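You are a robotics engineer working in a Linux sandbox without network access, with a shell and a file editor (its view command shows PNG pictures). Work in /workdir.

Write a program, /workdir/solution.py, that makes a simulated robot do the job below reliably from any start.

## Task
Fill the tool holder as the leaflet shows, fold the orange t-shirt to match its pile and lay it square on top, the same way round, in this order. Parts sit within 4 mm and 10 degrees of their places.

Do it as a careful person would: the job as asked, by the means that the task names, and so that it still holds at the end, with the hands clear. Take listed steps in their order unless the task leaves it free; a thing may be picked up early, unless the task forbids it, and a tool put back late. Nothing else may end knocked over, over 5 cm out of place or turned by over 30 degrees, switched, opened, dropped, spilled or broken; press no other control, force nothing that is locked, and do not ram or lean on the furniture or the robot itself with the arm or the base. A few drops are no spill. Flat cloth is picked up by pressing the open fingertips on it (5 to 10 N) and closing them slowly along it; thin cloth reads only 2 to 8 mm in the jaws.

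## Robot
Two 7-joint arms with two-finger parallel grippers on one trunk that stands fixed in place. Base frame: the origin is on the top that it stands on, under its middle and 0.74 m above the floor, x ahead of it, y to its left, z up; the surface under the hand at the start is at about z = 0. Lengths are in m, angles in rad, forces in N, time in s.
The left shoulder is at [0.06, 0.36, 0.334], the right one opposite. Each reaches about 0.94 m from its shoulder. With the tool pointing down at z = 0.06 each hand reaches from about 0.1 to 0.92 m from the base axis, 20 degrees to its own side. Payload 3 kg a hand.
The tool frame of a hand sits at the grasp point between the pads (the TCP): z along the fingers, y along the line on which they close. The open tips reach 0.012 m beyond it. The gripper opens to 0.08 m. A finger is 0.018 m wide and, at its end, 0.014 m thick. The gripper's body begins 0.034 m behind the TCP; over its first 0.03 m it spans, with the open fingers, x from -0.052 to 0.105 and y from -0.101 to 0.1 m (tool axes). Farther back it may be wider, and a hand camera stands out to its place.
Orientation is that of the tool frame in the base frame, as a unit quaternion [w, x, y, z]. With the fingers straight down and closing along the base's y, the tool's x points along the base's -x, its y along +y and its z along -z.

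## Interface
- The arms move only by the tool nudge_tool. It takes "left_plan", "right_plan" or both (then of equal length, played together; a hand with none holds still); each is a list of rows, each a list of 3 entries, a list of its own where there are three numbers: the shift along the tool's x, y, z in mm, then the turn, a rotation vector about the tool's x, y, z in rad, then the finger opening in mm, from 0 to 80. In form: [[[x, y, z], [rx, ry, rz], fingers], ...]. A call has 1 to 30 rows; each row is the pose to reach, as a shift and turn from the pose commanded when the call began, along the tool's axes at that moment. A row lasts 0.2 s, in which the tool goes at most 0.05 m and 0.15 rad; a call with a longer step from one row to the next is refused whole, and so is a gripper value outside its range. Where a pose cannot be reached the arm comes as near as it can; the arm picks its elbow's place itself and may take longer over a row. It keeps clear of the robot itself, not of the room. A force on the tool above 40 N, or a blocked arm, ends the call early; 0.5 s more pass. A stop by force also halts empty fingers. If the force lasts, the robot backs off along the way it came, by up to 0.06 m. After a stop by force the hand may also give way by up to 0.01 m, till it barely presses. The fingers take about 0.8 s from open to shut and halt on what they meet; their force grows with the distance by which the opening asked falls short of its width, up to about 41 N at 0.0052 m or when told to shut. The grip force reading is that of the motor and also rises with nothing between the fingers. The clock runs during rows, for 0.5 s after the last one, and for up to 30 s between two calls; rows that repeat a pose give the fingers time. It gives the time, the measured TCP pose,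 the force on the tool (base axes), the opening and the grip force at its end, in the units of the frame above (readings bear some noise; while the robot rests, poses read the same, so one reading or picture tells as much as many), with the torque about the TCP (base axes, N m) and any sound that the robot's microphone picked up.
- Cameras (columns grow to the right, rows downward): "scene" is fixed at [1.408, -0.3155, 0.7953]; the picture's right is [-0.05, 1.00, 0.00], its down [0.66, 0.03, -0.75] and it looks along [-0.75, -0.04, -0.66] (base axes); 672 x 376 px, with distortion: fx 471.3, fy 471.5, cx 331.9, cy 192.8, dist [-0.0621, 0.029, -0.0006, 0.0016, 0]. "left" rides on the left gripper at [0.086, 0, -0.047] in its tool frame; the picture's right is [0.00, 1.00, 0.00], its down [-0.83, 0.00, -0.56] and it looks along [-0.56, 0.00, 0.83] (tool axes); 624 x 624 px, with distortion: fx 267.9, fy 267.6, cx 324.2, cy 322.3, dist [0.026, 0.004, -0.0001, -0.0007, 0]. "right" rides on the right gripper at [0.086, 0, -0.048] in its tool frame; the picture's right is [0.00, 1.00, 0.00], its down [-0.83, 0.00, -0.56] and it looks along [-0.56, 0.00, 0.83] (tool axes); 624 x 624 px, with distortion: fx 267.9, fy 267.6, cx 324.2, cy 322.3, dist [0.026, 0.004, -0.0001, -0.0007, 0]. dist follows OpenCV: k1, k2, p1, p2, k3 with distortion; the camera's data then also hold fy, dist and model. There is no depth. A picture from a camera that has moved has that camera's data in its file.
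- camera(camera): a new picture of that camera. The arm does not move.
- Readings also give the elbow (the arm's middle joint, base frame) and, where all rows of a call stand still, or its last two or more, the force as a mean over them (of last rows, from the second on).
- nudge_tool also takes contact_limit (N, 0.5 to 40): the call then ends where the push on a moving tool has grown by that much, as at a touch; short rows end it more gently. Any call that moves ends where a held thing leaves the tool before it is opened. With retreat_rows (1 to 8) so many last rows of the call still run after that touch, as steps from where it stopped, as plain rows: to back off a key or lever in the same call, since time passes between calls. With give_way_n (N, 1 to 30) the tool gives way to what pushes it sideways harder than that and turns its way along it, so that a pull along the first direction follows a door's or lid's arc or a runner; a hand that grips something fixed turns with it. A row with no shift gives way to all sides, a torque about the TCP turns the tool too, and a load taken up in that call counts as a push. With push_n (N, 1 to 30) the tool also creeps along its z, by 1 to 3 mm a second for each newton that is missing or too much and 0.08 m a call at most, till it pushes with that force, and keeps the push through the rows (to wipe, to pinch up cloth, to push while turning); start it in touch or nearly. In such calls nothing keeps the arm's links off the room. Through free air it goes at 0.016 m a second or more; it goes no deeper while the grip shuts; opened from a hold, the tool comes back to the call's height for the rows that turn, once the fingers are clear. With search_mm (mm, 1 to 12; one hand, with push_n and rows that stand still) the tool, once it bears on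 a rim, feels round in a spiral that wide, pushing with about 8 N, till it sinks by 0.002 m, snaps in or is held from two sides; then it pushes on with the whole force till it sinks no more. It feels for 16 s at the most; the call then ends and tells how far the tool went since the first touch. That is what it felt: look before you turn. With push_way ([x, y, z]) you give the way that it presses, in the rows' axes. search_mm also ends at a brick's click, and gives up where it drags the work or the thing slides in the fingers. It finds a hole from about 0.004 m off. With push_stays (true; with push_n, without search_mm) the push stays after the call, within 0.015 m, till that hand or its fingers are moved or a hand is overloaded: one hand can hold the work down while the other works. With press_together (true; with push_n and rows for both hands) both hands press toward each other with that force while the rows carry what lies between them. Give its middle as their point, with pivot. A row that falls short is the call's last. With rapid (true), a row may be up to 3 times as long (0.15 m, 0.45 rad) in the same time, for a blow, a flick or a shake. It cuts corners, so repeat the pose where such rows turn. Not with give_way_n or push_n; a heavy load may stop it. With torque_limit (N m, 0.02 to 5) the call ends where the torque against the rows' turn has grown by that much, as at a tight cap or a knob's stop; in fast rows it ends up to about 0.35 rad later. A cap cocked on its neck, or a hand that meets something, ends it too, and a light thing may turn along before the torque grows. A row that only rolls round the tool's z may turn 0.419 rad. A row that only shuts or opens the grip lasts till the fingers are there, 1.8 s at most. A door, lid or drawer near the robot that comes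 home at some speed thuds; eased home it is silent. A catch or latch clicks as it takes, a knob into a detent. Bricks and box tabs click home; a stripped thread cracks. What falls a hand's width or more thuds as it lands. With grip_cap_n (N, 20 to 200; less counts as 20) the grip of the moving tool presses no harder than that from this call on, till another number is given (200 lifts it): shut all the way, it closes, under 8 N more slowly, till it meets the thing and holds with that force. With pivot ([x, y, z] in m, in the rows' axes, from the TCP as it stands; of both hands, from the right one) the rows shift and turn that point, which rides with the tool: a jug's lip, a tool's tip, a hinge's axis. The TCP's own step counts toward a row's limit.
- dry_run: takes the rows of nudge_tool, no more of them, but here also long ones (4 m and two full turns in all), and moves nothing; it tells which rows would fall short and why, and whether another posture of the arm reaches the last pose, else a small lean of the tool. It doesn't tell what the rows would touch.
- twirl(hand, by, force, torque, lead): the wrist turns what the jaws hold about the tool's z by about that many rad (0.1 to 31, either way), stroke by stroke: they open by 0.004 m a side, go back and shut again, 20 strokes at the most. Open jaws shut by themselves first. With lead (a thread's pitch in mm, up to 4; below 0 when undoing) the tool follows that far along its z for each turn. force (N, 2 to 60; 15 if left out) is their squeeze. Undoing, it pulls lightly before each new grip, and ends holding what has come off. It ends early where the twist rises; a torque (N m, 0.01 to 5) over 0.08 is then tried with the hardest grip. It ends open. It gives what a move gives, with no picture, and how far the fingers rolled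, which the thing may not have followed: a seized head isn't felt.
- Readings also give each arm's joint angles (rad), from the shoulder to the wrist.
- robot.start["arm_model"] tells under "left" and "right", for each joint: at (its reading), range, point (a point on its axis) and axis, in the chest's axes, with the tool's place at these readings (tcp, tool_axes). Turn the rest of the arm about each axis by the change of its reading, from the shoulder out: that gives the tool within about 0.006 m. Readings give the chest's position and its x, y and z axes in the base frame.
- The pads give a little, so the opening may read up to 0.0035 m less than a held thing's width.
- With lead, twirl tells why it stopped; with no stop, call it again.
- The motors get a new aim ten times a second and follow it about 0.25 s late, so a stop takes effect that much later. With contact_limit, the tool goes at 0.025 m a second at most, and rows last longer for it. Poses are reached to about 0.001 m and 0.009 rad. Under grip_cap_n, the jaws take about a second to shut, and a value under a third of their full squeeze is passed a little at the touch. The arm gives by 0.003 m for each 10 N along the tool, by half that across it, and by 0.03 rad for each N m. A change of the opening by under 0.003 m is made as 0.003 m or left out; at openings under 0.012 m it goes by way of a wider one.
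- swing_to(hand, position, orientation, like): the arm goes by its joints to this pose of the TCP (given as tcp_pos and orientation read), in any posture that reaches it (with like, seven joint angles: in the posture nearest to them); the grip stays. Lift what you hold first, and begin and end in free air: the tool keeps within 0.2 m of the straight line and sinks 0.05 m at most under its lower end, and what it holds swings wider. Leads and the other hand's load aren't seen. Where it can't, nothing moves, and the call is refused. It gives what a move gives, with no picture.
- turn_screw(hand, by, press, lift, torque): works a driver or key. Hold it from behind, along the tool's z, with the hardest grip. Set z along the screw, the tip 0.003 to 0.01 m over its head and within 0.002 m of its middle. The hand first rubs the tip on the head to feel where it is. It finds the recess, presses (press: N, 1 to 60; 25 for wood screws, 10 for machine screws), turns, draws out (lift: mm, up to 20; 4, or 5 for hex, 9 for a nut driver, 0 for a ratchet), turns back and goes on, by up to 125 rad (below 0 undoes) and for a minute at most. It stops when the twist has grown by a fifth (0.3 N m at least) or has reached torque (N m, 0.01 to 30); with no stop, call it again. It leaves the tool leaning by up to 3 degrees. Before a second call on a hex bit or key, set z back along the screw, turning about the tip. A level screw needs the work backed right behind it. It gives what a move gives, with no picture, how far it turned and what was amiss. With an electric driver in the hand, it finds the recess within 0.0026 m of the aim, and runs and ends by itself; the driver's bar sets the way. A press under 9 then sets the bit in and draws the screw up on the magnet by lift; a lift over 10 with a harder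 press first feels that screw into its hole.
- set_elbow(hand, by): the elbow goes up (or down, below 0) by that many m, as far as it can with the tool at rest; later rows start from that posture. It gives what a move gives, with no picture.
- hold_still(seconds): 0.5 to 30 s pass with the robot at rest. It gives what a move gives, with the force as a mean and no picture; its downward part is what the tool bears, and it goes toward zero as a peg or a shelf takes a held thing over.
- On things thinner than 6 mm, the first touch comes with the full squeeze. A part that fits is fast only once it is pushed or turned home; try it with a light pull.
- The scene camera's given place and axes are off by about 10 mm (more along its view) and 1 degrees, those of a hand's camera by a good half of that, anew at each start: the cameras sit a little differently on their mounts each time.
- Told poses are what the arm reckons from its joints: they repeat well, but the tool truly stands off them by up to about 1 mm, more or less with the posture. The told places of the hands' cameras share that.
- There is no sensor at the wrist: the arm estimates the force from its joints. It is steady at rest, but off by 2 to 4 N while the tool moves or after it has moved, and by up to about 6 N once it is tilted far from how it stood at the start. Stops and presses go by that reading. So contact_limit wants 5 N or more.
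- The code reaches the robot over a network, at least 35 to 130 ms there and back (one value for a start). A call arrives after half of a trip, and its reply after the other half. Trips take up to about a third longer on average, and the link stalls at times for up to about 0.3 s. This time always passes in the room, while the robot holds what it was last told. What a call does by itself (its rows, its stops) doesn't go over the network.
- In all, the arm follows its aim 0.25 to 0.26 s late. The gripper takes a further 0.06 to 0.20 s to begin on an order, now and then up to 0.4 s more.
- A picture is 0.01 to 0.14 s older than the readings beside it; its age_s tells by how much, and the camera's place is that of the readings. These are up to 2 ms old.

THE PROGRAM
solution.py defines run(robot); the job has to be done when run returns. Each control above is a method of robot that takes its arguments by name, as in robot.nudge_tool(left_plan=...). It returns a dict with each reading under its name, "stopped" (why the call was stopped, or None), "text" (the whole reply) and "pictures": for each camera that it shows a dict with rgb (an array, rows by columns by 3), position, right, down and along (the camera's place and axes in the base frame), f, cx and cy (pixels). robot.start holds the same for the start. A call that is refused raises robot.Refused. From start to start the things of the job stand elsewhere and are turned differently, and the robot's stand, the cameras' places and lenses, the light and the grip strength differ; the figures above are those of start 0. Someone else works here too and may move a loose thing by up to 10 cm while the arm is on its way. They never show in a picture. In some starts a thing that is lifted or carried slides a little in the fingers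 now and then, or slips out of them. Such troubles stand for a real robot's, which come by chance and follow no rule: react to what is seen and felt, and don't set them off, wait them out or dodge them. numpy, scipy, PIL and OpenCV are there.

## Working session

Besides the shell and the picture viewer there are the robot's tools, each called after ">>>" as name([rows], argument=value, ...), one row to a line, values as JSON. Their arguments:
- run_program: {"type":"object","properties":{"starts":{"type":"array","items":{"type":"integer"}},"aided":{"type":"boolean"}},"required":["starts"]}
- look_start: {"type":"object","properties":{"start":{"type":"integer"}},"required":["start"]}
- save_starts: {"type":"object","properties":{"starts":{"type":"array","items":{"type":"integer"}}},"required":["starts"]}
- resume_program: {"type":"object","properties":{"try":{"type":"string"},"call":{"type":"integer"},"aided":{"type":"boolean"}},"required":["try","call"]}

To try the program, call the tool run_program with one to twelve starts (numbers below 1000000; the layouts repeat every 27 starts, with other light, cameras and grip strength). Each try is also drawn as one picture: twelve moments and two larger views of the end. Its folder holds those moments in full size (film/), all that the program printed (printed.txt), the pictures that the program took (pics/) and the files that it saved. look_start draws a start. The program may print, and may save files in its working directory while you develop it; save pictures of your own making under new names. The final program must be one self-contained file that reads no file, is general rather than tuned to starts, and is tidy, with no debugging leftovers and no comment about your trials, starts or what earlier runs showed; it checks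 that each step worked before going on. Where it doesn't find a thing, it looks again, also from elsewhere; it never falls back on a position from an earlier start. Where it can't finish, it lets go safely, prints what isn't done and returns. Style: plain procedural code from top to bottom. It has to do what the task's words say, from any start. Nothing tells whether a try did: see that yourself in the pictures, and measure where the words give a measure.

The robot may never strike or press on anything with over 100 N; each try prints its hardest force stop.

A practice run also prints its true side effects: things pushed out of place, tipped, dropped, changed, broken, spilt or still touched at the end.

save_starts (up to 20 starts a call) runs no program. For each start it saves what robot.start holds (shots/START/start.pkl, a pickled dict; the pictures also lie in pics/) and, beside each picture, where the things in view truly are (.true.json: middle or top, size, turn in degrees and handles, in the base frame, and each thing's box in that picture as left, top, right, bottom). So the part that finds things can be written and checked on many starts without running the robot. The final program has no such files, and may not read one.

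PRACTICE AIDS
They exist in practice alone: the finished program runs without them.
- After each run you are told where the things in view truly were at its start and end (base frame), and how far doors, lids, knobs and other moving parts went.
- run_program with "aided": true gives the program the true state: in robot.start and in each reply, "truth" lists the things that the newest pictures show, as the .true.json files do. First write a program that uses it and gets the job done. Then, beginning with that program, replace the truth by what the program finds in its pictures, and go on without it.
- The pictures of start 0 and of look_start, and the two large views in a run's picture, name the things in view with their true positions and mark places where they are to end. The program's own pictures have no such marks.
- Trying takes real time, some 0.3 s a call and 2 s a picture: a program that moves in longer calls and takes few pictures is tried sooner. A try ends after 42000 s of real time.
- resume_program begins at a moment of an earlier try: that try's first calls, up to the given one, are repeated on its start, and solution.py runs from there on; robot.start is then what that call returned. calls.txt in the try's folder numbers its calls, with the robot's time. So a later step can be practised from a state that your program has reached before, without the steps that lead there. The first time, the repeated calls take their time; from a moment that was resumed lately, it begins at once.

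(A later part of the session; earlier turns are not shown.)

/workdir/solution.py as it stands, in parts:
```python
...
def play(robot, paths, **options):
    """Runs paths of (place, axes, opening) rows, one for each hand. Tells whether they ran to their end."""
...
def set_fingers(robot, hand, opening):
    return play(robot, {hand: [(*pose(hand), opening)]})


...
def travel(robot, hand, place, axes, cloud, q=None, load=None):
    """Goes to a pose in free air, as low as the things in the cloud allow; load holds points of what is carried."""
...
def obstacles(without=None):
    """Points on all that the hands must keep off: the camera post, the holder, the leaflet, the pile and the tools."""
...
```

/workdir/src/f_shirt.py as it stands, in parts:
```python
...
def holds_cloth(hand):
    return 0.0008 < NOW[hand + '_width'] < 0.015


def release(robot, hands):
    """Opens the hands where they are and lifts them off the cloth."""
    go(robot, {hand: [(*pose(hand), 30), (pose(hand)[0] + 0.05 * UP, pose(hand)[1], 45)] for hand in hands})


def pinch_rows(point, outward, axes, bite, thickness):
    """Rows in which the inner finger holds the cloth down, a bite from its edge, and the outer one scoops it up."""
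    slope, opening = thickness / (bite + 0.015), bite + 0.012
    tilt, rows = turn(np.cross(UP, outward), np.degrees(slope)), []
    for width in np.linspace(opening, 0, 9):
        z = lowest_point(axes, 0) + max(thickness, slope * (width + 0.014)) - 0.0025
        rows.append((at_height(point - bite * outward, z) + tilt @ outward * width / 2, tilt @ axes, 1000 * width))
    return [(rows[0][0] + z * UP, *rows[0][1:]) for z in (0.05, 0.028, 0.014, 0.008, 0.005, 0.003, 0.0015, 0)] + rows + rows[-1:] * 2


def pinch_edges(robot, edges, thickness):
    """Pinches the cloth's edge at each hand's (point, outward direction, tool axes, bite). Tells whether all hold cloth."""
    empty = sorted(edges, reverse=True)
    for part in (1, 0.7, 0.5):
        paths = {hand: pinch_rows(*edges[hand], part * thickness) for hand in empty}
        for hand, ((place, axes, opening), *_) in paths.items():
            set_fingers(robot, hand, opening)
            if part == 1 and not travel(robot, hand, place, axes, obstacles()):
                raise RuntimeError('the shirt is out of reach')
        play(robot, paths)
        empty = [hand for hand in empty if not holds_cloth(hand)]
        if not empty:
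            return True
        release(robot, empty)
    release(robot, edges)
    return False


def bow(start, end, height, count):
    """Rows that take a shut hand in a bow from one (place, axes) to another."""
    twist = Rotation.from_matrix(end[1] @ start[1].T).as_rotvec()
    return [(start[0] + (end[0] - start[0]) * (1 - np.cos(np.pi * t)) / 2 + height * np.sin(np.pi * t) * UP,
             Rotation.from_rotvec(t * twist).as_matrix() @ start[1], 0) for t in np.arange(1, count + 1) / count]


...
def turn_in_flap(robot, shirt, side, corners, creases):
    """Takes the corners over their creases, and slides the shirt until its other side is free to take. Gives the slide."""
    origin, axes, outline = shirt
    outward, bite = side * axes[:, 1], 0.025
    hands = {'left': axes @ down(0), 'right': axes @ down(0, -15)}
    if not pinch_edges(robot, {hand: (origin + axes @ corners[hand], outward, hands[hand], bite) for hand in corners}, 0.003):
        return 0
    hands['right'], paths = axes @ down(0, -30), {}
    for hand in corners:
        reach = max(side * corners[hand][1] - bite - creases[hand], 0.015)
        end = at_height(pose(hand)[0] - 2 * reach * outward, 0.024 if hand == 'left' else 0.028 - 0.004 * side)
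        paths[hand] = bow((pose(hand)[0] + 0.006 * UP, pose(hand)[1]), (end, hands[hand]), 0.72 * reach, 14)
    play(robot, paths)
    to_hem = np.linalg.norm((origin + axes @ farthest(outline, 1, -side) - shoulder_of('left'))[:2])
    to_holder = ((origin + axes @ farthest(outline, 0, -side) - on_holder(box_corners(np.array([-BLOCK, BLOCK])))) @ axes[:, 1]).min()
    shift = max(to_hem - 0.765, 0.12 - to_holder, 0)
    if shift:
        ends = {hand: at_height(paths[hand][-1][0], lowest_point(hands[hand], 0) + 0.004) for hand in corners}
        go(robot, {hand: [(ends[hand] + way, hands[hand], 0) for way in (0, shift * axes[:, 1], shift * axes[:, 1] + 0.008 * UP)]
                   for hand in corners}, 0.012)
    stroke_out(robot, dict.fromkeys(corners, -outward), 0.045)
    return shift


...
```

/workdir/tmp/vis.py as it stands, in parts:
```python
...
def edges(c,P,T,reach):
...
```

```bash
cd /workdir; cat src/d_tools.py
```

```text
# ---------------------------------------------------------------- seating the tools

def opening_for(name):
    return 2300 * SEATS[name][2] + 7


def grips(name, lying):
    """Ways to hold a tool: their costs, and the hand's places and axes in the tool's own frame.

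    Those that cost 1 or more only serve to shift the tool on the bench.
    """
    if lying:
        spots = {'plumb bob': (0.069, 0.064, 0.04), 'chalk flask': (0.058, 0.035, 0.015)}.get(name, (0.076, 0.084, 0.05, 0.02))
        leans = (24, 18, 12) if name == 'plumb bob' else (18, 12, 6)
        ways = [((leans[0] - lean) / 40 + 0.1 * k, along, 0, down(180, lean)) for k, along in enumerate(spots[:2]) for lean in leans]
        ways += [(1 - lean / 200 + abs(slant) / 50, along, 0, down(yaw + slant, lean))
                 for along in spots for yaw in (0, 180) for slant in (0, -15, 15) for lean in (0, -20, -40)]
    elif name == 'chalk flask':
        ways = [(abs(lean + 50) / 100, 0, 0.06, down(0, lean)) for lean in (-40, -50, -65)]
    elif name == 'chalk reel':
        ways = [(abs(lean) / 80 + (abs(slant) / 20) ** 2, 0, 0.029, down(yaw + slant, lean))
                for yaw in (0, 180) for slant in (0, -7, 7, -14, 14, -28, 28, -40, 40) for lean in (0, 10, -10, -20, -30, -45)]
    else:
        ways = [(abs(lean) / 80, 0, 0.029, down(0, lean)) for lean in (0, -10, -25, -40)]
    foot, axes = resting(name, np.zeros(3), lying, 0)
    places = [at_height(foot + along * axes[:, 2], max(z, lowest_point(hand, opening_for(name)) + 0.0012)) for _, along, z, hand in ways]
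    return np.array([way[0] for way in ways]), (places - foot) @ axes, axes.T @ np.array([way[3] for way in ways])


def easiest(name, holds, foot, axes, spins, lifts=(0,), opening=None):
    """For each hold, the best way to have the hand on the tool at a pose that may be spun about the vertical and lifted.

    Gives the costs, the tool's poses and the arm's postures; a cost over 2 means that there is no way.
    """
    cloud, count, opening = obstacles(name), len(holds[0]), opening_for(name) if opening is None else opening
    spun = np.array([turn(UP, spin) @ axes for spin in spins])
    places = foot + np.einsum('sij,hj->hsi', spun, holds[0]).reshape(-1, 3)
    hands = (spun @ holds[1][:, None]).reshape(-1, 3, 3)
    heights = np.r_[lifts, max(lifts) + np.array([0.015, 0.035, 0.06])]
    rooms = np.array([hand_room(places + z * UP, hands, opening, cloud) for z in heights])
    rooms = np.minimum.accumulate(rooms[::-1])[::-1][:len(lifts)]
    costs = np.interp(rooms, [-0.02, 0, 0.003, 0.008, 0.025], [12, 2, 0.6, 0.15, 0]) + 35 * np.array(lifts)[:, None]
    lift, cost, q = np.take(lifts, costs.argmin(0)), costs.min(0), np.zeros((len(places), 7))
    clear = cost < 2
    if clear.any():
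        q[clear], effort = postures('right', (places + lift[:, None] * UP)[clear], hands[clear], cloud)
        cost[clear] += effort
    best = cost.reshape(count, -1).argmin(1)
    index = np.arange(count) * len(spins) + best
    return cost[index], [(foot + z * UP, frame) for z, frame in zip(lift[index], spun[best])], q[index]


def ways_to_seat(name, holds):
    floor = SEATS[name][3]
    return easiest(name, holds, *seat_of(name), [0] if name == 'chalk reel' else range(0, 360, 8),
                   np.arange(0.001, min(0.026, BLOCK[2] - floor - 0.005), 0.002))


def ways_to_shift(name, holds, lying):
    """The best ways to put the tool down in easy reach, on the clearest spot before the holder."""
    yaw = KNOWN['holder'][2] + (not lying) * np.pi / 2
    spots = [resting(name, np.r_[on_holder([x, y, 0])[:2], yaw], lying, 0) for x in (0.15, 0.18) for y in np.arange(0.16, -0.1, -0.03)]
    cloud = obstacles(name)
    rooms = [np.linalg.norm((tool_points(name) @ axes.T + foot)[::5, None] - cloud, axis=2).min() for foot, axes in spots]
    return easiest(name, holds, *spots[np.minimum(rooms, 0.045).argmax()], (0, -15, 15) if lying or name == 'chalk reel' else range(0, 360, 15))


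def plan_pick(name, tried):
    """The hold, the tool's pose and the arm's posture for picking a tool up, and whether it can then be seated; or None."""
    foot, axes = PLACES[name]
    lying = is_lying(axes)
    costs, *holds = grips(name, lying)
    picks, poses, q = easiest(name, holds, foot, axes, [0] if lying or name == 'chalk reel' else range(0, 360, 12))
    for direct in (True, False) if foot[2] < 0.02 else (False,):
        usable = np.flatnonzero((picks < 2) & ((costs < 1) | (not direct)))
        if len(usable):
            some = [hold[usable] for hold in holds]
            puts = (ways_to_seat(name, some) if direct else ways_to_shift(name, some, lying))[0]
            puts += [0.3 * tried.count(k) * (1 + tried.count(k)) for k in usable]
            if puts.min() < 1.6:
                tried.append(usable[np.argmin(costs[usable] + picks[usable] + puts + 9 * (puts >= 1.6))])
                return (holds[0][tried[-1]], holds[1][tried[-1]]), poses[tried[-1]], q[tried[-1]], direct
    return None


def hand_on(hold, foot, axes):
    return foot + axes @ hold[0], axes @ hold[1]


def settle(robot, place, axes):
    """Moves the right hand to a pose and takes out what is left over."""
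    for _ in range(3):
        if not move(robot, 'right', place, axes, step=0.015):
            return False
        if np.linalg.norm(pose('right')[0] - place) < 6e-4 and angle_between(pose('right')[1], axes) < 0.4:
            break
    return True


def holding(name):
    return abs(NOW['right_width'] - 2 * SEATS[name][2] + 0.002) < 0.008


def let_go(robot, name):
    set_fingers(robot, 'right', min(1000 * NOW['right_width'] + 5, opening_for(name)))
    set_fingers(robot, 'right', opening_for(name))
    rise(robot, 'right', pose('right')[0][2] + 0.07)


def pick_up(robot, name, hold, foot, axes, q):
    """Takes a tool with about the hold planned. Gives the hold that it has, or None where it came up empty."""
    place, hand = hand_on(hold, foot, axes)
    if not travel(robot, 'right', place + 0.06 * UP, hand, obstacles(), q):
        return None
    set_fingers(robot, 'right', opening_for(name))
    seen = look_again(name, photo(robot), foot, axes) if foot[2] < 0.02 else (foot, axes)
    if seen is None:
        return None
    place, hand = hand_on(hold, *seen)
    move(robot, 'right', place + 0.045 * UP, hand)
    if move(robot, 'right', place + 0.001 * UP, hand, step=0.005, contact_limit=8) and settle(robot, place, hand):
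        set_fingers(robot, 'right', 0)
        hold = (pose('right')[0] - seen[0]) @ seen[1], seen[1].T @ pose('right')[1]
        if holding(name) and move(robot, 'right', place + 0.03 * UP, step=0.015):
            return hold
    let_go(robot, name)
    return None


def carry(robot, name, hold, foot, axes, q):
    """Carries the held tool to a pose in free air."""
    place, hand = hand_on(hold, foot, axes)
    load = (tool_points(name) - hold[0]) @ hold[1]
    return travel(robot, 'right', place, hand, obstacles(name), q, load) and settle(robot, place, hand) and holding(name)


def lower_into_hole(robot, place, hand, rim):
    """Lowers the held tool to a place and feels for the hole where the rim stops it; rim is the hand's height then."""
    for _ in range(2):
        if pose('right')[0][2] > place[2] + 0.002 + 0.1 * (rim - place[2]):
            move(robot, 'right', place, hand, step=0.005, contact_limit=6)
    if pose('right')[0][2] > rim - 0.0035:
        play(robot, {'right': [(*pose('right'), 0)] * 3}, push_n=6, push_way=(-UP @ hand).tolist(), search_mm=7)
    return pose('right')[0][2] < rim - 0.0035


def lower_reel(robot, hold, foot, axes):
    """Sets the reel's round end in, holds it against the pocket's end and sways the tail until that goes in too."""
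    place, hand = hand_on(hold, at_height(foot, BLOCK[2] - 0.006) - 0.0005 * axes[:, 0], axes)
    if not lower_into_hole(robot, place, hand, place[2] + 0.006):
        return False
    start = foot + pose('right')[0] - hand_on(hold, foot, axes)[0] + 0.0005 * axes[:, 0]
    heights = np.linspace(start[2], min(start[2], foot[2] + 0.001), 18)
    sways = 2.2 * np.sin(np.arange(18) * np.pi / 4) * ramp(np.arange(18), 16, 8)
    return play(robot, {'right': [(*hand_on(hold, at_height(start, z) + 0.0017 * axes[:, 0], turn(UP, sway) @ axes), 0)
                                  for z, sway in zip(heights, sways)]})


def insert(robot, name, hold):
    """Carries the held tool to its seat and lowers it. Tells whether it went in."""
    _, ((foot, axes),), (q,) = ways_to_seat(name, [np.array([part]) for part in hold])
    foot = at_height(foot, max(foot[2] - 0.005, SEATS[name][3] + 0.001))
    place, hand = hand_on(hold, foot, axes)
    if not carry(robot, name, hold, at_height(foot, BLOCK[2] + 0.01), axes, q):
        return False
    if name == 'chalk reel':
        return lower_reel(robot, hold, foot, axes)
    return lower_into_hole(robot, place, hand, place[2] + BLOCK[2] - foot[2])


def set_aside(robot, name, hold, lying):
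    """Sets the held tool down on a clear spot of the bench, from where it is easier to take."""
    _, ((foot, axes),), (q,) = ways_to_shift(name, [np.array([part]) for part in hold], lying)
    rise(robot, 'right', pose('right')[0][2] + 0.02)
    carry(robot, name, hold, foot + 0.015 * UP, axes, q)
    if holding(name):
        move(robot, 'right', at_height(pose('right')[0], hand_on(hold, foot, axes)[0][2]), step=0.005, contact_limit=6)


def touch(robot, name, point, leans):
    """Brings the shut fingertips down on a point until they feel something. Gives how far above the point that was."""
    hands = np.array([down(0, lean) for lean in leans])
    offsets = np.array([lowest_point(hand, 0) * UP for hand in hands])
    costs, poses, q = easiest(name, (offsets, hands), point, np.eye(3), range(0, 360, 15), opening=0)
    k = np.argmin(costs + np.abs(leans) / 100)
    place, hand = hand_on((offsets[k], hands[k]), *poses[k])
    set_fingers(robot, 'right', 0)
    if costs[k] > 4 or not travel(robot, 'right', place + 0.025 * UP, hand, obstacles(), q[k]):
        raise RuntimeError(f'the {name} is out of reach')
    move(robot, 'right', place - 0.008 * UP, hand, step=0.003, contact_limit=5)
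    return pose('right')[0][2] - place[2]


def lies_flush(robot, name):
    """Feels with the fingertips whether a flat tool lies on its pocket's floor."""
    foot, axes = seat_of(name)
    height = touch(robot, name, foot + axes @ ([-0.045, 0, 0.032] if name == 'chalk reel' else [0, 0, 0.03]), [0, -20])
    rise(robot, 'right', pose('right')[0][2] + 0.06)
    return height < 0.0035


def drag_clear(robot, name):
    """Draws a tool that the fingers cannot get round a little way toward the free bench, by pressing on it."""
    foot, axes = PLACES[name]
    points, cloud = tool_points(name) @ axes.T + foot, obstacles(name)
    if np.ptp(points[:, 2]) > 0.05:
        raise RuntimeError(f'there is no way to take the {name}')
    crest, cloud = points[points[:, 2] > points[:, 2].max() - 0.003], cloud[cloud[:, 2] < 0.06]
    middle, reaches = crest.mean(0), np.linalg.norm(crest - shoulder_of('right'), axis=1)
    top = at_height(middle + ramp(reaches.mean(), 0.85, 0.9) * 0.85 * (crest[reaches.argmin()] - middle), crest[:, 2].max())
    ways = ring(0.045, 0, 16)
    rooms = np.array([[np.linalg.norm((points[::3, None] + part * way - cloud)[..., :2], axis=2).min() for way in ways] for part in (0.4, 1)])
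    costs = np.linalg.norm(top + ways - on_holder([0.16, 0.08, top[2]]), axis=1) - 4 * np.minimum(rooms, [[0.01], [0.025]]).sum(0)
    touch(robot, name, top, [0, -20, -40, -55])
    place, hand = pose('right')
    rows = rows_through({'right': [(place, hand, 0)] * 4 + [(place + ways[costs.argmin()], hand, 0)]}, 0.005)
    play(robot, rows, push_n=10, push_way=(-UP @ hand).tolist())
    rise(robot, 'right', pose('right')[0][2] + 0.06)


def straighten(robot, name):
    """Sets a tool that stands on its point upright in its hole, with two pinches crosswise."""
    foot, axes = seat_of(name)
    hold = 0.074 * UP, down(0)
    for spins in ((45, 225), (135, 315)):
        _, (seat,), (q,) = easiest(name, [np.array([part]) for part in hold], foot, axes, spins)
        place, hand = hand_on(hold, *seat)
        if travel(robot, 'right', place + 0.06 * UP, hand, obstacles(), q):
            set_fingers(robot, 'right', opening_for(name) + 8)
            if move(robot, 'right', place, hand, step=0.005, contact_limit=8):
                play(robot, {'right': [(place, hand, 0), (place + 0.003 * UP, hand, 0), (place + 0.003 * UP, hand, 0), (place, hand, 0)]})
            let_go(robot, name)


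def look_round(robot, name, inserted=False):
    """Looks for a tool, in its seat if it was put there, from one place after another; notes the loose ones too."""
    PLACES.pop(name, None)
    set_fingers(robot, 'right', 80)
    for x, y, yaw in LOOKOUTS:
        travel(robot, 'right', np.array([x, y, 0.25]), down(yaw), obstacles())
        picture = photo(robot)
        if inserted and shows_in_seat(name, picture):
            PLACES[name] = seat_of(name)
            DONE.append(name)
        spot_tools(picture)
        if name in PLACES:
            return
    raise RuntimeError(f'the {name} was not found')


def try_seating(robot, name, hold, place, q, direct):
    """Picks a tool up as planned and puts it in its seat, or else aside. Tells whether it went in."""
    hold = pick_up(robot, name, hold, *place, q)
    if hold is None:
        return False
    inserted = direct and insert(robot, name, hold)
    if not inserted and holding(name):
        set_aside(robot, name, hold, is_lying(place[1]))
    let_go(robot, name)
    if inserted:
        PLACES[name] = seat_of(name)
    return inserted


def seat_tool(robot, name):
    tried = []
    if name not in PLACES:
        look_round(robot, name)
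    for _ in range(10):
        plan = plan_pick(name, tried)
        if plan is None:
            drag_clear(robot, name)
        inserted = plan is not None and try_seating(robot, name, *plan)
        if inserted and name == 'plumb bob':
            straighten(robot, name)
        if inserted and name in FLAT and not lies_flush(robot, name):
            continue
        look_round(robot, name, inserted)
        if name in DONE:
            return
    raise RuntimeError(f'the {name} would not go into its seat')
```

```bash
cd /workdir; cat tmp/full.sh tmp/dev_log.py tmp/ends.py tmp/lint.py; ls runs | tail -30; diff <(cat src/[a-z]_*.py) tmp/final_061.py
```

```text
#!/bin/bash
cd /workdir; cat src/[a-z]_*.py tmp/dev_log.py > solution.py; printf '_run = run\ndef run(robot): _run(_wrap(robot))\n' >> solution.py; python3 -c "import ast;ast.parse(open('solution.py').read())"


import pickle, builtins, sys
LOG = []; CALLS = [0]
np.set_printoptions(precision=4, suppress=True, linewidth=200)
def log(*a): builtins.print(*a, file=open('log.txt', 'a'))
def _stack():
    f, names = sys._getframe(2), []
    while f and f.f_code.co_name != 'run':
        if f.f_code.co_name not in ('play', 'swing_in_parts', 'g', 'photo'): names.append(f'{f.f_code.co_name}:{f.f_lineno}')
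        f = f.f_back
    return '>'.join(names[::-1])
def _wrap(robot):
    class R:
        start, Refused = robot.start, robot.Refused
        def __getattr__(self, k):
            f = getattr(robot, k)
            def g(**kw):
                CALLS[0] += 1
                try: r = f(**kw)
                except robot.Refused as e:
                    log(CALLS[0], 'REFUSED', k, _stack(), str(e)[:200]); raise
                if k == 'camera': NOW['truth'] = r.get('truth', [])
                elif k != 'dry_run':
                    r.pop('truth', None)
                    hands = [h for h in HANDS if h + '_plan' in kw or kw.get('hand') == h]
                    log(CALLS[0], r['clock'], _stack(), *[f"| {h[0]} {r[h + '_tcp_pos']} F{r[h + '_contact_force']} w{r[h + '_width']}" for h in hands])
                    if r['stopped']: log('      STOP' if 'contact_limit' not in kw else '      touch', r['stopped'][:600 if 'contact_limit' not in kw else 160])
                    extra = [l for l in r['text'].split('\n') if any(w in l for w in ('sound', 'heard', 'went', 'short', 'thud', 'click', 'reach'))]
                    if extra: log('      text', [e[:160] for e in extra])
                return r
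            return g
    return R()

_photo = photo
def photo(robot):
    p = _photo(robot); f = sys._getframe(1)
    keep = {k: f.f_locals[k] for k in ('name', 'hold', 'inserted') if k in f.f_locals}
    tag = f.f_code.co_name
    pickle.dump(dict(picture={k: v for k, v in p.items() if k != 'free'}, now={k: v for k, v in NOW.items() if k != 'pictures'}, known=KNOWN, places=PLACES, done=DONE, tag=tag, call=CALLS[0], **keep), open('%02d_%s.pkl' % (len(LOG), tag), 'wb')); LOG.append(tag)
    log(CALLS[0], 'PHOTO', len(LOG) - 1, tag, keep.get('name'))
    return p
def _staged(name):
    f = globals()[name]
    def g(*a):
        shirt = f(*a); KNOWN['_shirt'] = shirt
        pickle.dump(dict(known=KNOWN), open('state_%03d_%s.pkl' % (CALLS[0], name), 'wb')); log('STATE', name, CALLS[0])
        return shirt
    globals()[name] = g
for _n in ('measure_shirt', 'measure_pile'): _staged(_n)
def _init(robot):
    NOW.update(robot.start); GRIP.update({h: 1000 * NOW[h + '_width'] for h in HANDS})
    if 'arm_model' in robot.start: KNOWN.update(arms=robot.start['arm_model'], mount=np.zeros(6))
    return _wrap(robot)
import sys,glob,json,cv2,numpy as np
runs=sys.argv[1:]; ims=[]
for r in runs:
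    f=sorted(glob.glob(f'/workdir/runs/{r}/pics/*_right.png'))[-1]
    im=cv2.imread(f)
    hsv=cv2.cvtColor(im,cv2.COLOR_BGR2HSV); m=((hsv[...,0]<14)&(hsv[...,1]>170)&(hsv[...,2]>30)).astype(np.uint8); m[400:]=0
    n,l,st,c=cv2.connectedComponentsWithStats(m); k=1+st[1:,4].argmax(); x,y=c[k].astype(int)
    crop=cv2.getRectSubPix(im,(290,290),(float(x),float(y)))
    crop=cv2.resize(crop,None,fx=1.65,fy=1.65,interpolation=cv2.INTER_CUBIC)
    crop=(255*(crop/255.)**0.65).astype(np.uint8)
    cv2.putText(crop,r,(5,18),0,0.6,(255,255,255),2); ims.append(crop)
while len(ims)%4: ims.append(ims[0]*0)
cv2.imwrite('/workdir/tmp/o.png',np.vstack([np.hstack(ims[i:i+4]) for i in range(0,len(ims),4)]))
import ast,builtins,symtable,sys,re
src=open('solution.py').read()
tree=ast.parse(src)
st=symtable.symtable(src,'s','exec')
glob={s.get_name() for s in st.get_symbols() if s.is_assigned() or s.is_imported() or s.is_namespace()}
used=set()
def walk(t,path):
    for s in t.get_symbols():
        if s.is_referenced() and (s.is_global() or t is st):
            used.add(s.get_name())
            if s.get_name() not in glob and not hasattr(builtins,s.get_name()): print('undefined',path,s.get_name())
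    for c in t.get_children(): walk(c,path+[c.get_name()])
walk(st,[])
print('unused globals',glob-used)
for f in ast.walk(tree):
    if isinstance(f,ast.FunctionDef):
        stores={n.id for n in ast.walk(f) if isinstance(n,ast.Name) and isinstance(n.ctx,ast.Store)}|{a.arg for a in f.args.args}
        loads={n.id for n in ast.walk(f) if isinstance(n,ast.Name) and isinstance(n.ctx,ast.Load)}
        if stores-loads-{'_'}: print('unused local',f.name,stores-loads-{'_'})
print(max(map(len,src.split('\n'))), sum(len(l)>140 for l in src.split('\n')))
060_start72
060_start92
061_start56
061_start57
061_start61
061_start62
061_start64
061_start67
061_start68
061_start69
061_start70
061_start73
061_start74
061_start75
062_start64
062_start67
062_start68
062_start73
062_start74
063_start74
064_start64
065_start64
066_start56
066_start57
066_start61
066_start64
066_start67
066_start68
066_start73
066_start74
876,878c876
<     place, hand = pose('right')
<     rows = rows_through({'right': [(place, hand, 0)] * 4 + [(place + ways[costs.argmin()], hand, 0)]}, 0.005)
<     play(robot, rows, push_n=10, push_way=(-UP @ hand).tolist())
---
>     move(robot, 'right', pose('right')[0] + ways[costs.argmin()], step=0.005)
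1159c1157
<     """Takes the corners over their creases, and slides the shirt until its other side is free to take. Gives the slide."""
---
>     """Takes the corners over their creases, and slides the shirt until its other side is in reach. Gives the slide."""
1171,1173c1169
<     to_hem = np.linalg.norm((origin + axes @ farthest(outline, 1, -side) - shoulder_of('left'))[:2])
<     to_holder = ((origin + axes @ farthest(outline, 0, -side) - on_holder(box_corners(np.array([-BLOCK, BLOCK])))) @ axes[:, 1]).min()
<     shift = max(to_hem - 0.765, 0.12 - to_holder, 0)
---
>     shift = max(np.linalg.norm((origin + axes @ farthest(outline, 1, -side) - shoulder_of('left'))[:2]) - 0.765, 0)
```

```bash
cd /workdir; for f in runs/05[5-9]*/log.txt runs/06[0-5]*/log.txt; do grep -B1 "      STOP" $f | grep -v "^--" | cut -c1-260 | sed "s|^|$(basename $(dirname $f)) |"; done | head -60; cat tmp/dev_pinch.py
```

```text
062_start64 38 71.5 seat_tool:932>try_seating:915>insert:829>lower_into_hole:804 | r [0.7444, -0.5697, 0.0962] F[1.9, -1.8, 0.4] w0.0161
062_start64       STOP stopped in row 3 (right hand): it sank and bears again, or is held from two sides; the commanded pose is now the measured one
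062_start64 117 191.7 seat_tool:932>try_seating:915>insert:825>carry:795>travel:259>rise:220>move:211 | r [0.7017, -0.2424, 0.1258] F[1.0, -1.8, 0.6] w0.0
062_start64       STOP stopped in row 3 (right hand): the held thing left the tool; the commanded pose is now the measured one
062_start64 288 453.0 fold_side:1189>turn_in_flap:1161>pinch_edges:1107 | l [0.6653, -0.0884, 0.0201] F[1.5, 0.3, 0.4] w0.0369 | r [0.4949, -0.411, 0.0237] F[0.2, -0.8, 1.2] w0.0372
062_start64       STOP stopped in row 5 (right hand): the force on the tool passed its limit at 40 N (the readings are from after the stop); the commanded pose is now the measured one
062_start67 167 244.4 seat_tool:932>try_seating:915>insert:825>carry:795>travel:259>rise:220>move:211 | r [0.8672, -0.3287, 0.0667] F[-0.6, -1.1, 0.7] w0.0
062_start67       STOP stopped in row 1 (right hand): the held thing left the tool; the commanded pose is now the measured one
062_start67 258 371.8 fold_side:1189>turn_in_flap:1161>pinch_edges:1107 | l [0.4736, 0.1001, 0.0141] F[-1.2, -1.4, 2.4] w0.0172 | r [0.1516, -0.076, 0.0157] F[0.4, -1.9, 0.1] w0.0152
062_start67       STOP stopped in row 13 (left hand): the force on the tool passed its limit at 40 N (the readings are from after the stop); the commanded pose is now the measured one

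def _rows(point, outward, axes, bite, thickness, depth, count):
    slope, opening = thickness / (bite + 0.015), bite + 0.012
    tilt, rows = turn(np.cross(UP, outward), np.degrees(slope)), []
    for width in np.linspace(opening, 0, count):
        z = lowest_point(axes, 0) + max(thickness, slope * (width + 0.014)) - depth
        rows.append((at_height(point - bite * outward, z) + tilt @ outward * width / 2, tilt @ axes, 1000 * width))
    return [(rows[0][0] + z * UP, *rows[0][1:]) for z in (0.05, 0.028, 0.014, 0.008, 0.005, 0.003, 0.0015, 0)], rows + rows[-1:] * 2

def run(robot):
    robot = _init(robot)
    move(robot, 'left', np.array([0.45, 0.3, 0.3]))
    find_holder(robot)
    spot = find_shirts(robot); measure_pile(robot)
    origin, axes, outline = measure_shirt(robot, spot, None, 0.003)
    seed = int(abs(KNOWN['mount'][0]) * 1e6)
    jobs = []
    for x in (0.47, 0.41, 0.35, 0.29):
        jobs.append(('left', [x, outline[abs(outline[:, 0] - x) < 0.005, 1].max(), 0], axes[:, 1], axes @ down(0)))
    for y in (0.11, 0.05, -0.01, -0.07):
        jobs.append(('left', [outline[abs(outline[:, 1] - y) < 0.005, 0].max(), y, 0], axes[:, 0], axes @ down(-90)))
    for y in (0.2, 0.14, 0.08, -0.08, -0.14):
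        jobs.append(('right', [outline[abs(outline[:, 1] - y) < 0.005, 0].min(), y, 0], -axes[:, 0], axes @ down(90)))
    for x in (0.47, 0.41, 0.35, 0.29):
        jobs.append(('right', [x, outline[abs(outline[:, 0] - x) < 0.005, 1].min(), 0], -axes[:, 1], axes @ down(0)))
    for k, (hand, point, outward, frame) in enumerate(jobs):
        if hand == 'left' and k == 0: travel(robot, 'right', np.array([0.45, -0.4, 0.3]), down(0), obstacles())
        if hand == 'right': park_left(robot)
        depth, count, push = [(0.0025, 9, 0), (0.0015, 9, 0), (0.0025, 13, 0), (0.0035, 9, 0)][(k + seed) % 4]
        down_rows, shut = _rows(origin + axes @ point, outward, frame, 0.025, 0.003, depth, count)
        set_fingers(robot, hand, down_rows[0][2])
        travel(robot, hand, *down_rows[0][:2], obstacles())
        f0 = np.array(NOW[hand + '_contact_force'])
        play(robot, {hand: down_rows})
        f1 = np.array(NOW[hand + '_contact_force']) - f0
        stops = []
        for limit in (10, 20, None):
            ok = play(robot, {hand: shut}, **({'contact_limit': limit} if limit else {}))
            if ok: break
            stops.append((limit, NOW['stopped'][:18], NOW[hand + '_width']))
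            shut = [r for r in shut if r[2] < 1000 * NOW[hand + '_width'] - 2] or shut[-2:]
        log('PINCH', hand, k, depth, count, 'pre', f1, 'end', np.array(NOW[hand + '_contact_force']) - f0, 'w', NOW[hand + '_width'], 'stops', stops)
        move(robot, hand, pose(hand)[0] + 0.007 * UP)
        play(robot, {hand: stroke_rows(*pose(hand), outward, 0.03)})
```

```bash
cd /workdir; for f in runs/060*/log.txt runs/062*/log.txt; do echo $f; grep -E "pinch_edges:[0-9]+ \|.*\| " $f | sed -E 's/^([0-9]+) [0-9.]+ //; s/\[[-0-9., ]+\] F/F/g' | cut -c1-200; done | head -90
```

```text
runs/060_start54/log.txt
runs/060_start55/log.txt
runs/060_start58/log.txt
runs/060_start59/log.txt
runs/060_start60/log.txt
runs/060_start63/log.txt
runs/060_start66/log.txt
runs/060_start71/log.txt
runs/060_start72/log.txt
runs/060_start92/log.txt
runs/062_start64/log.txt
fold_side:1189>turn_in_flap:1161>pinch_edges:1107 | l F[-0.6, 1.8, 5.8] w0.0028 | r F[-1.5, 0.1, 7.2] w0.0034
fold_side:1189>turn_in_flap:1161>pinch_edges:1107 | l F[1.5, 0.3, 0.4] w0.0369 | r F[0.2, -0.8, 1.2] w0.0372
fold_side:1189>turn_in_flap:1161>pinch_edges:1107 | l F[2.6, -0.8, 4.3] w0.0034 | r F[1.8, -1.6, 4.4] w0.0025
fold_collar:1216>pinch_edges:1107 | l F[-0.7, -2.2, 5.3] w0.0012 | r F[-1.7, -3.0, 10.0] w0.0043
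draw_onto_pile:1311>pinch_edges:1107 | l F[2.2, 1.5, 1.7] w0.0071 | r F[0.5, -0.7, 2.4] w0.0077
runs/062_start67/log.txt
fold_side:1189>turn_in_flap:1161>pinch_edges:1107 | l F[-1.2, -1.4, 2.4] w0.0172 | r F[0.4, -1.9, 0.1] w0.0152
fold_side:1189>turn_in_flap:1161>pinch_edges:1107 | l F[-2.3, 0.4, 7.8] w0.0023 | r F[-1.8, 0.5, 12.3] w0.0027
fold_side:1189>turn_in_flap:1161>pinch_edges:1107 | l F[-0.6, -2.3, 2.4] w0.0027 | r F[0.8, -2.2, 3.3] w0.0023
fold_collar:1216>pinch_edges:1107 | l F[-1.8, -3.5, 5.5] w0.002 | r F[-1.3, -1.1, 6.6] w0.0059
draw_onto_pile:1311>pinch_edges:1107 | l F[2.1, 2.4, 1.9] w0.007 | r F[-0.1, 0.4, 3.5] w0.0074
runs/062_start68/log.txt
fold_side:1189>turn_in_flap:1161>pinch_edges:1107 | l F[-2.5, 0.9, 6.5] w0.0052 | r F[-2.5, 1.5, 6.2] w0.002
fold_side:1189>turn_in_flap:1161>pinch_edges:1107 | l F[1.2, -1.9, 3.5] w0.0052 | r F[-1.1, -1.9, 4.7] w0.0029
fold_collar:1216>pinch_edges:1107 | l F[-0.8, -2.5, 5.2] w0.0029 | r F[-2.7, -0.3, 5.6] w0.0049
draw_onto_pile:1311>pinch_edges:1107 | l F[-0.4, -1.4, 0.8] w0.0081 | r F[-3.0, -1.1, 3.0] w0.0084
runs/062_start73/log.txt
fold_side:1189>turn_in_flap:1161>pinch_edges:1107 | l F[-2.5, 0.6, 5.4] w0.0054 | r F[-0.6, 0.4, 5.0] w0.0037
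fold_side:1189>turn_in_flap:1161>pinch_edges:1107 | l F[-1.3, -1.8, 2.0] w0.0041 | r F[3.0, -1.5, 1.7] w0.0027
fold_collar:1216>pinch_edges:1107 | l F[-0.6, -4.4, 2.5] w0.0031 | r F[-1.1, -1.5, 5.8] w0.0068
draw_onto_pile:1311>pinch_edges:1107 | l F[1.6, 0.2, 1.8] w0.0082 | r F[-0.3, -0.4, 3.5] w0.0095
runs/062_start74/log.txt
fold_side:1189>turn_in_flap:1161>pinch_edges:1107 | l F[-0.2, 1.9, 6.2] w0.0038 | r F[-2.0, 2.5, 7.1] w0.0024
fold_side:1189>turn_in_flap:1161>pinch_edges:1107 | l F[0.0, -1.4, 4.3] w0.0031 | r F[1.1, -1.2, 3.9] w0.0026
fold_collar:1216>pinch_edges:1107 | l F[-3.2, -3.6, 3.9] w0.0034 | r F[0.1, 2.1, 8.4] w0.0043
draw_onto_pile:1311>pinch_edges:1107 | l F[1.4, 0.9, 0.7] w0.0082 | r F[-1.5, 2.4, 3.2] w0.0086
```

```bash
cd /workdir; python3 - <<'E'
import re
p='src/e_cloth.py'; q='src/f_shirt.py'
import glob
for f in (p,q):
    s=open(f).read()
    if 'def pinch_rows' in s:
        s=s.replace('''def pinch_rows(point, outward, axes, bite, thickness):''','''def pinch_rows(point, outward, axes, bite, thickness, depth):''')
        s=s.replace('''slope * (width + 0.014)) - 0.0025''','''slope * (width + 0.014)) - depth''')
        old=s[s.index('def pinch_edges'):s.index('def bow(')]
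        new='''def pinch_edges(robot, edges, thickness, depth=0.0025):
    """Pinches the cloth's edge at each hand's (point, outward direction, tool axes, bite). Tells whether all hold cloth."""
    empty = sorted(edges, reverse=True)
    for _ in range(4):
        paths = {hand: pinch_rows(*edges[hand], thickness, depth) for hand in empty}
        for hand, ((place, axes, opening), *_) in paths.items():
            set_fingers(robot, hand, opening)
            if not travel(robot, hand, place, axes, obstacles()):
                raise RuntimeError('the shirt is out of reach')
        if play(robot, paths):
            empty = [hand for hand in empty if not holds_cloth(hand)]
            thickness *= 0.7
        if not empty:
            return True
        release(robot, empty)
    release(robot, edges)
    return False


'''
        s=s.replace(old,new)
    s=s.replace("for hand in corners}, 0.003):","for hand in corners}, 0.003, 0.0015):")
    open(f,'w').write(s)
E
cat src/[a-z]_*.py > solution.py; python3 tmp/lint.py; diff solution.py tmp/final_061.py; bash tmp/full.sh
```

```text
unused globals {'run'}
148 7
876,878c876
<     place, hand = pose('right')
<     rows = rows_through({'right': [(place, hand, 0)] * 4 + [(place + ways[costs.argmin()], hand, 0)]}, 0.005)
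<     play(robot, rows, push_n=10, push_way=(-UP @ hand).tolist())
---
>     move(robot, 'right', pose('right')[0] + ways[costs.argmin()], step=0.005)
1090c1088
< def pinch_rows(point, outward, axes, bite, thickness, depth):
---
> def pinch_rows(point, outward, axes, bite, thickness):
1095c1093
<         z = lowest_point(axes, 0) + max(thickness, slope * (width + 0.014)) - depth
---
>         z = lowest_point(axes, 0) + max(thickness, slope * (width + 0.014)) - 0.0025
1100c1098
< def pinch_edges(robot, edges, thickness, depth=0.0025):
---
> def pinch_edges(robot, edges, thickness):
1103,1104c1101,1102
<     for _ in range(4):
<         paths = {hand: pinch_rows(*edges[hand], thickness, depth) for hand in empty}
---
>     for part in (1, 0.7, 0.5):
>         paths = {hand: pinch_rows(*edges[hand], part * thickness) for hand in empty}
1107c1105
<             if not travel(robot, hand, place, axes, obstacles()):
---
>             if part == 1 and not travel(robot, hand, place, axes, obstacles()):
1109,1111c1107,1108
<         if play(robot, paths):
<             empty = [hand for hand in empty if not holds_cloth(hand)]
<             thickness *= 0.7
---
>         play(robot, paths)
>         empty = [hand for hand in empty if not holds_cloth(hand)]
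1160c1157
<     """Takes the corners over their creases, and slides the shirt until its other side is free to take. Gives the slide."""
---
>     """Takes the corners over their creases, and slides the shirt until its other side is in reach. Gives the slide."""
1164c1161
<     if not pinch_edges(robot, {hand: (origin + axes @ corners[hand], outward, hands[hand], bite) for hand in corners}, 0.003, 0.0015):
---
>     if not pinch_edges(robot, {hand: (origin + axes @ corners[hand], outward, hands[hand], bite) for hand in corners}, 0.003):
1172,1174c1169
<     to_hem = np.linalg.norm((origin + axes @ farthest(outline, 1, -side) - shoulder_of('left'))[:2])
<     to_holder = ((origin + axes @ farthest(outline, 0, -side) - on_holder(box_corners(np.array([-BLOCK, BLOCK])))) @ axes[:, 1]).min()
<     shift = max(to_hem - 0.765, 0.12 - to_holder, 0)
---
>     shift = max(np.linalg.norm((origin + axes @ farthest(outline, 1, -side) - shoulder_of('left'))[:2]) - 0.765, 0)
```

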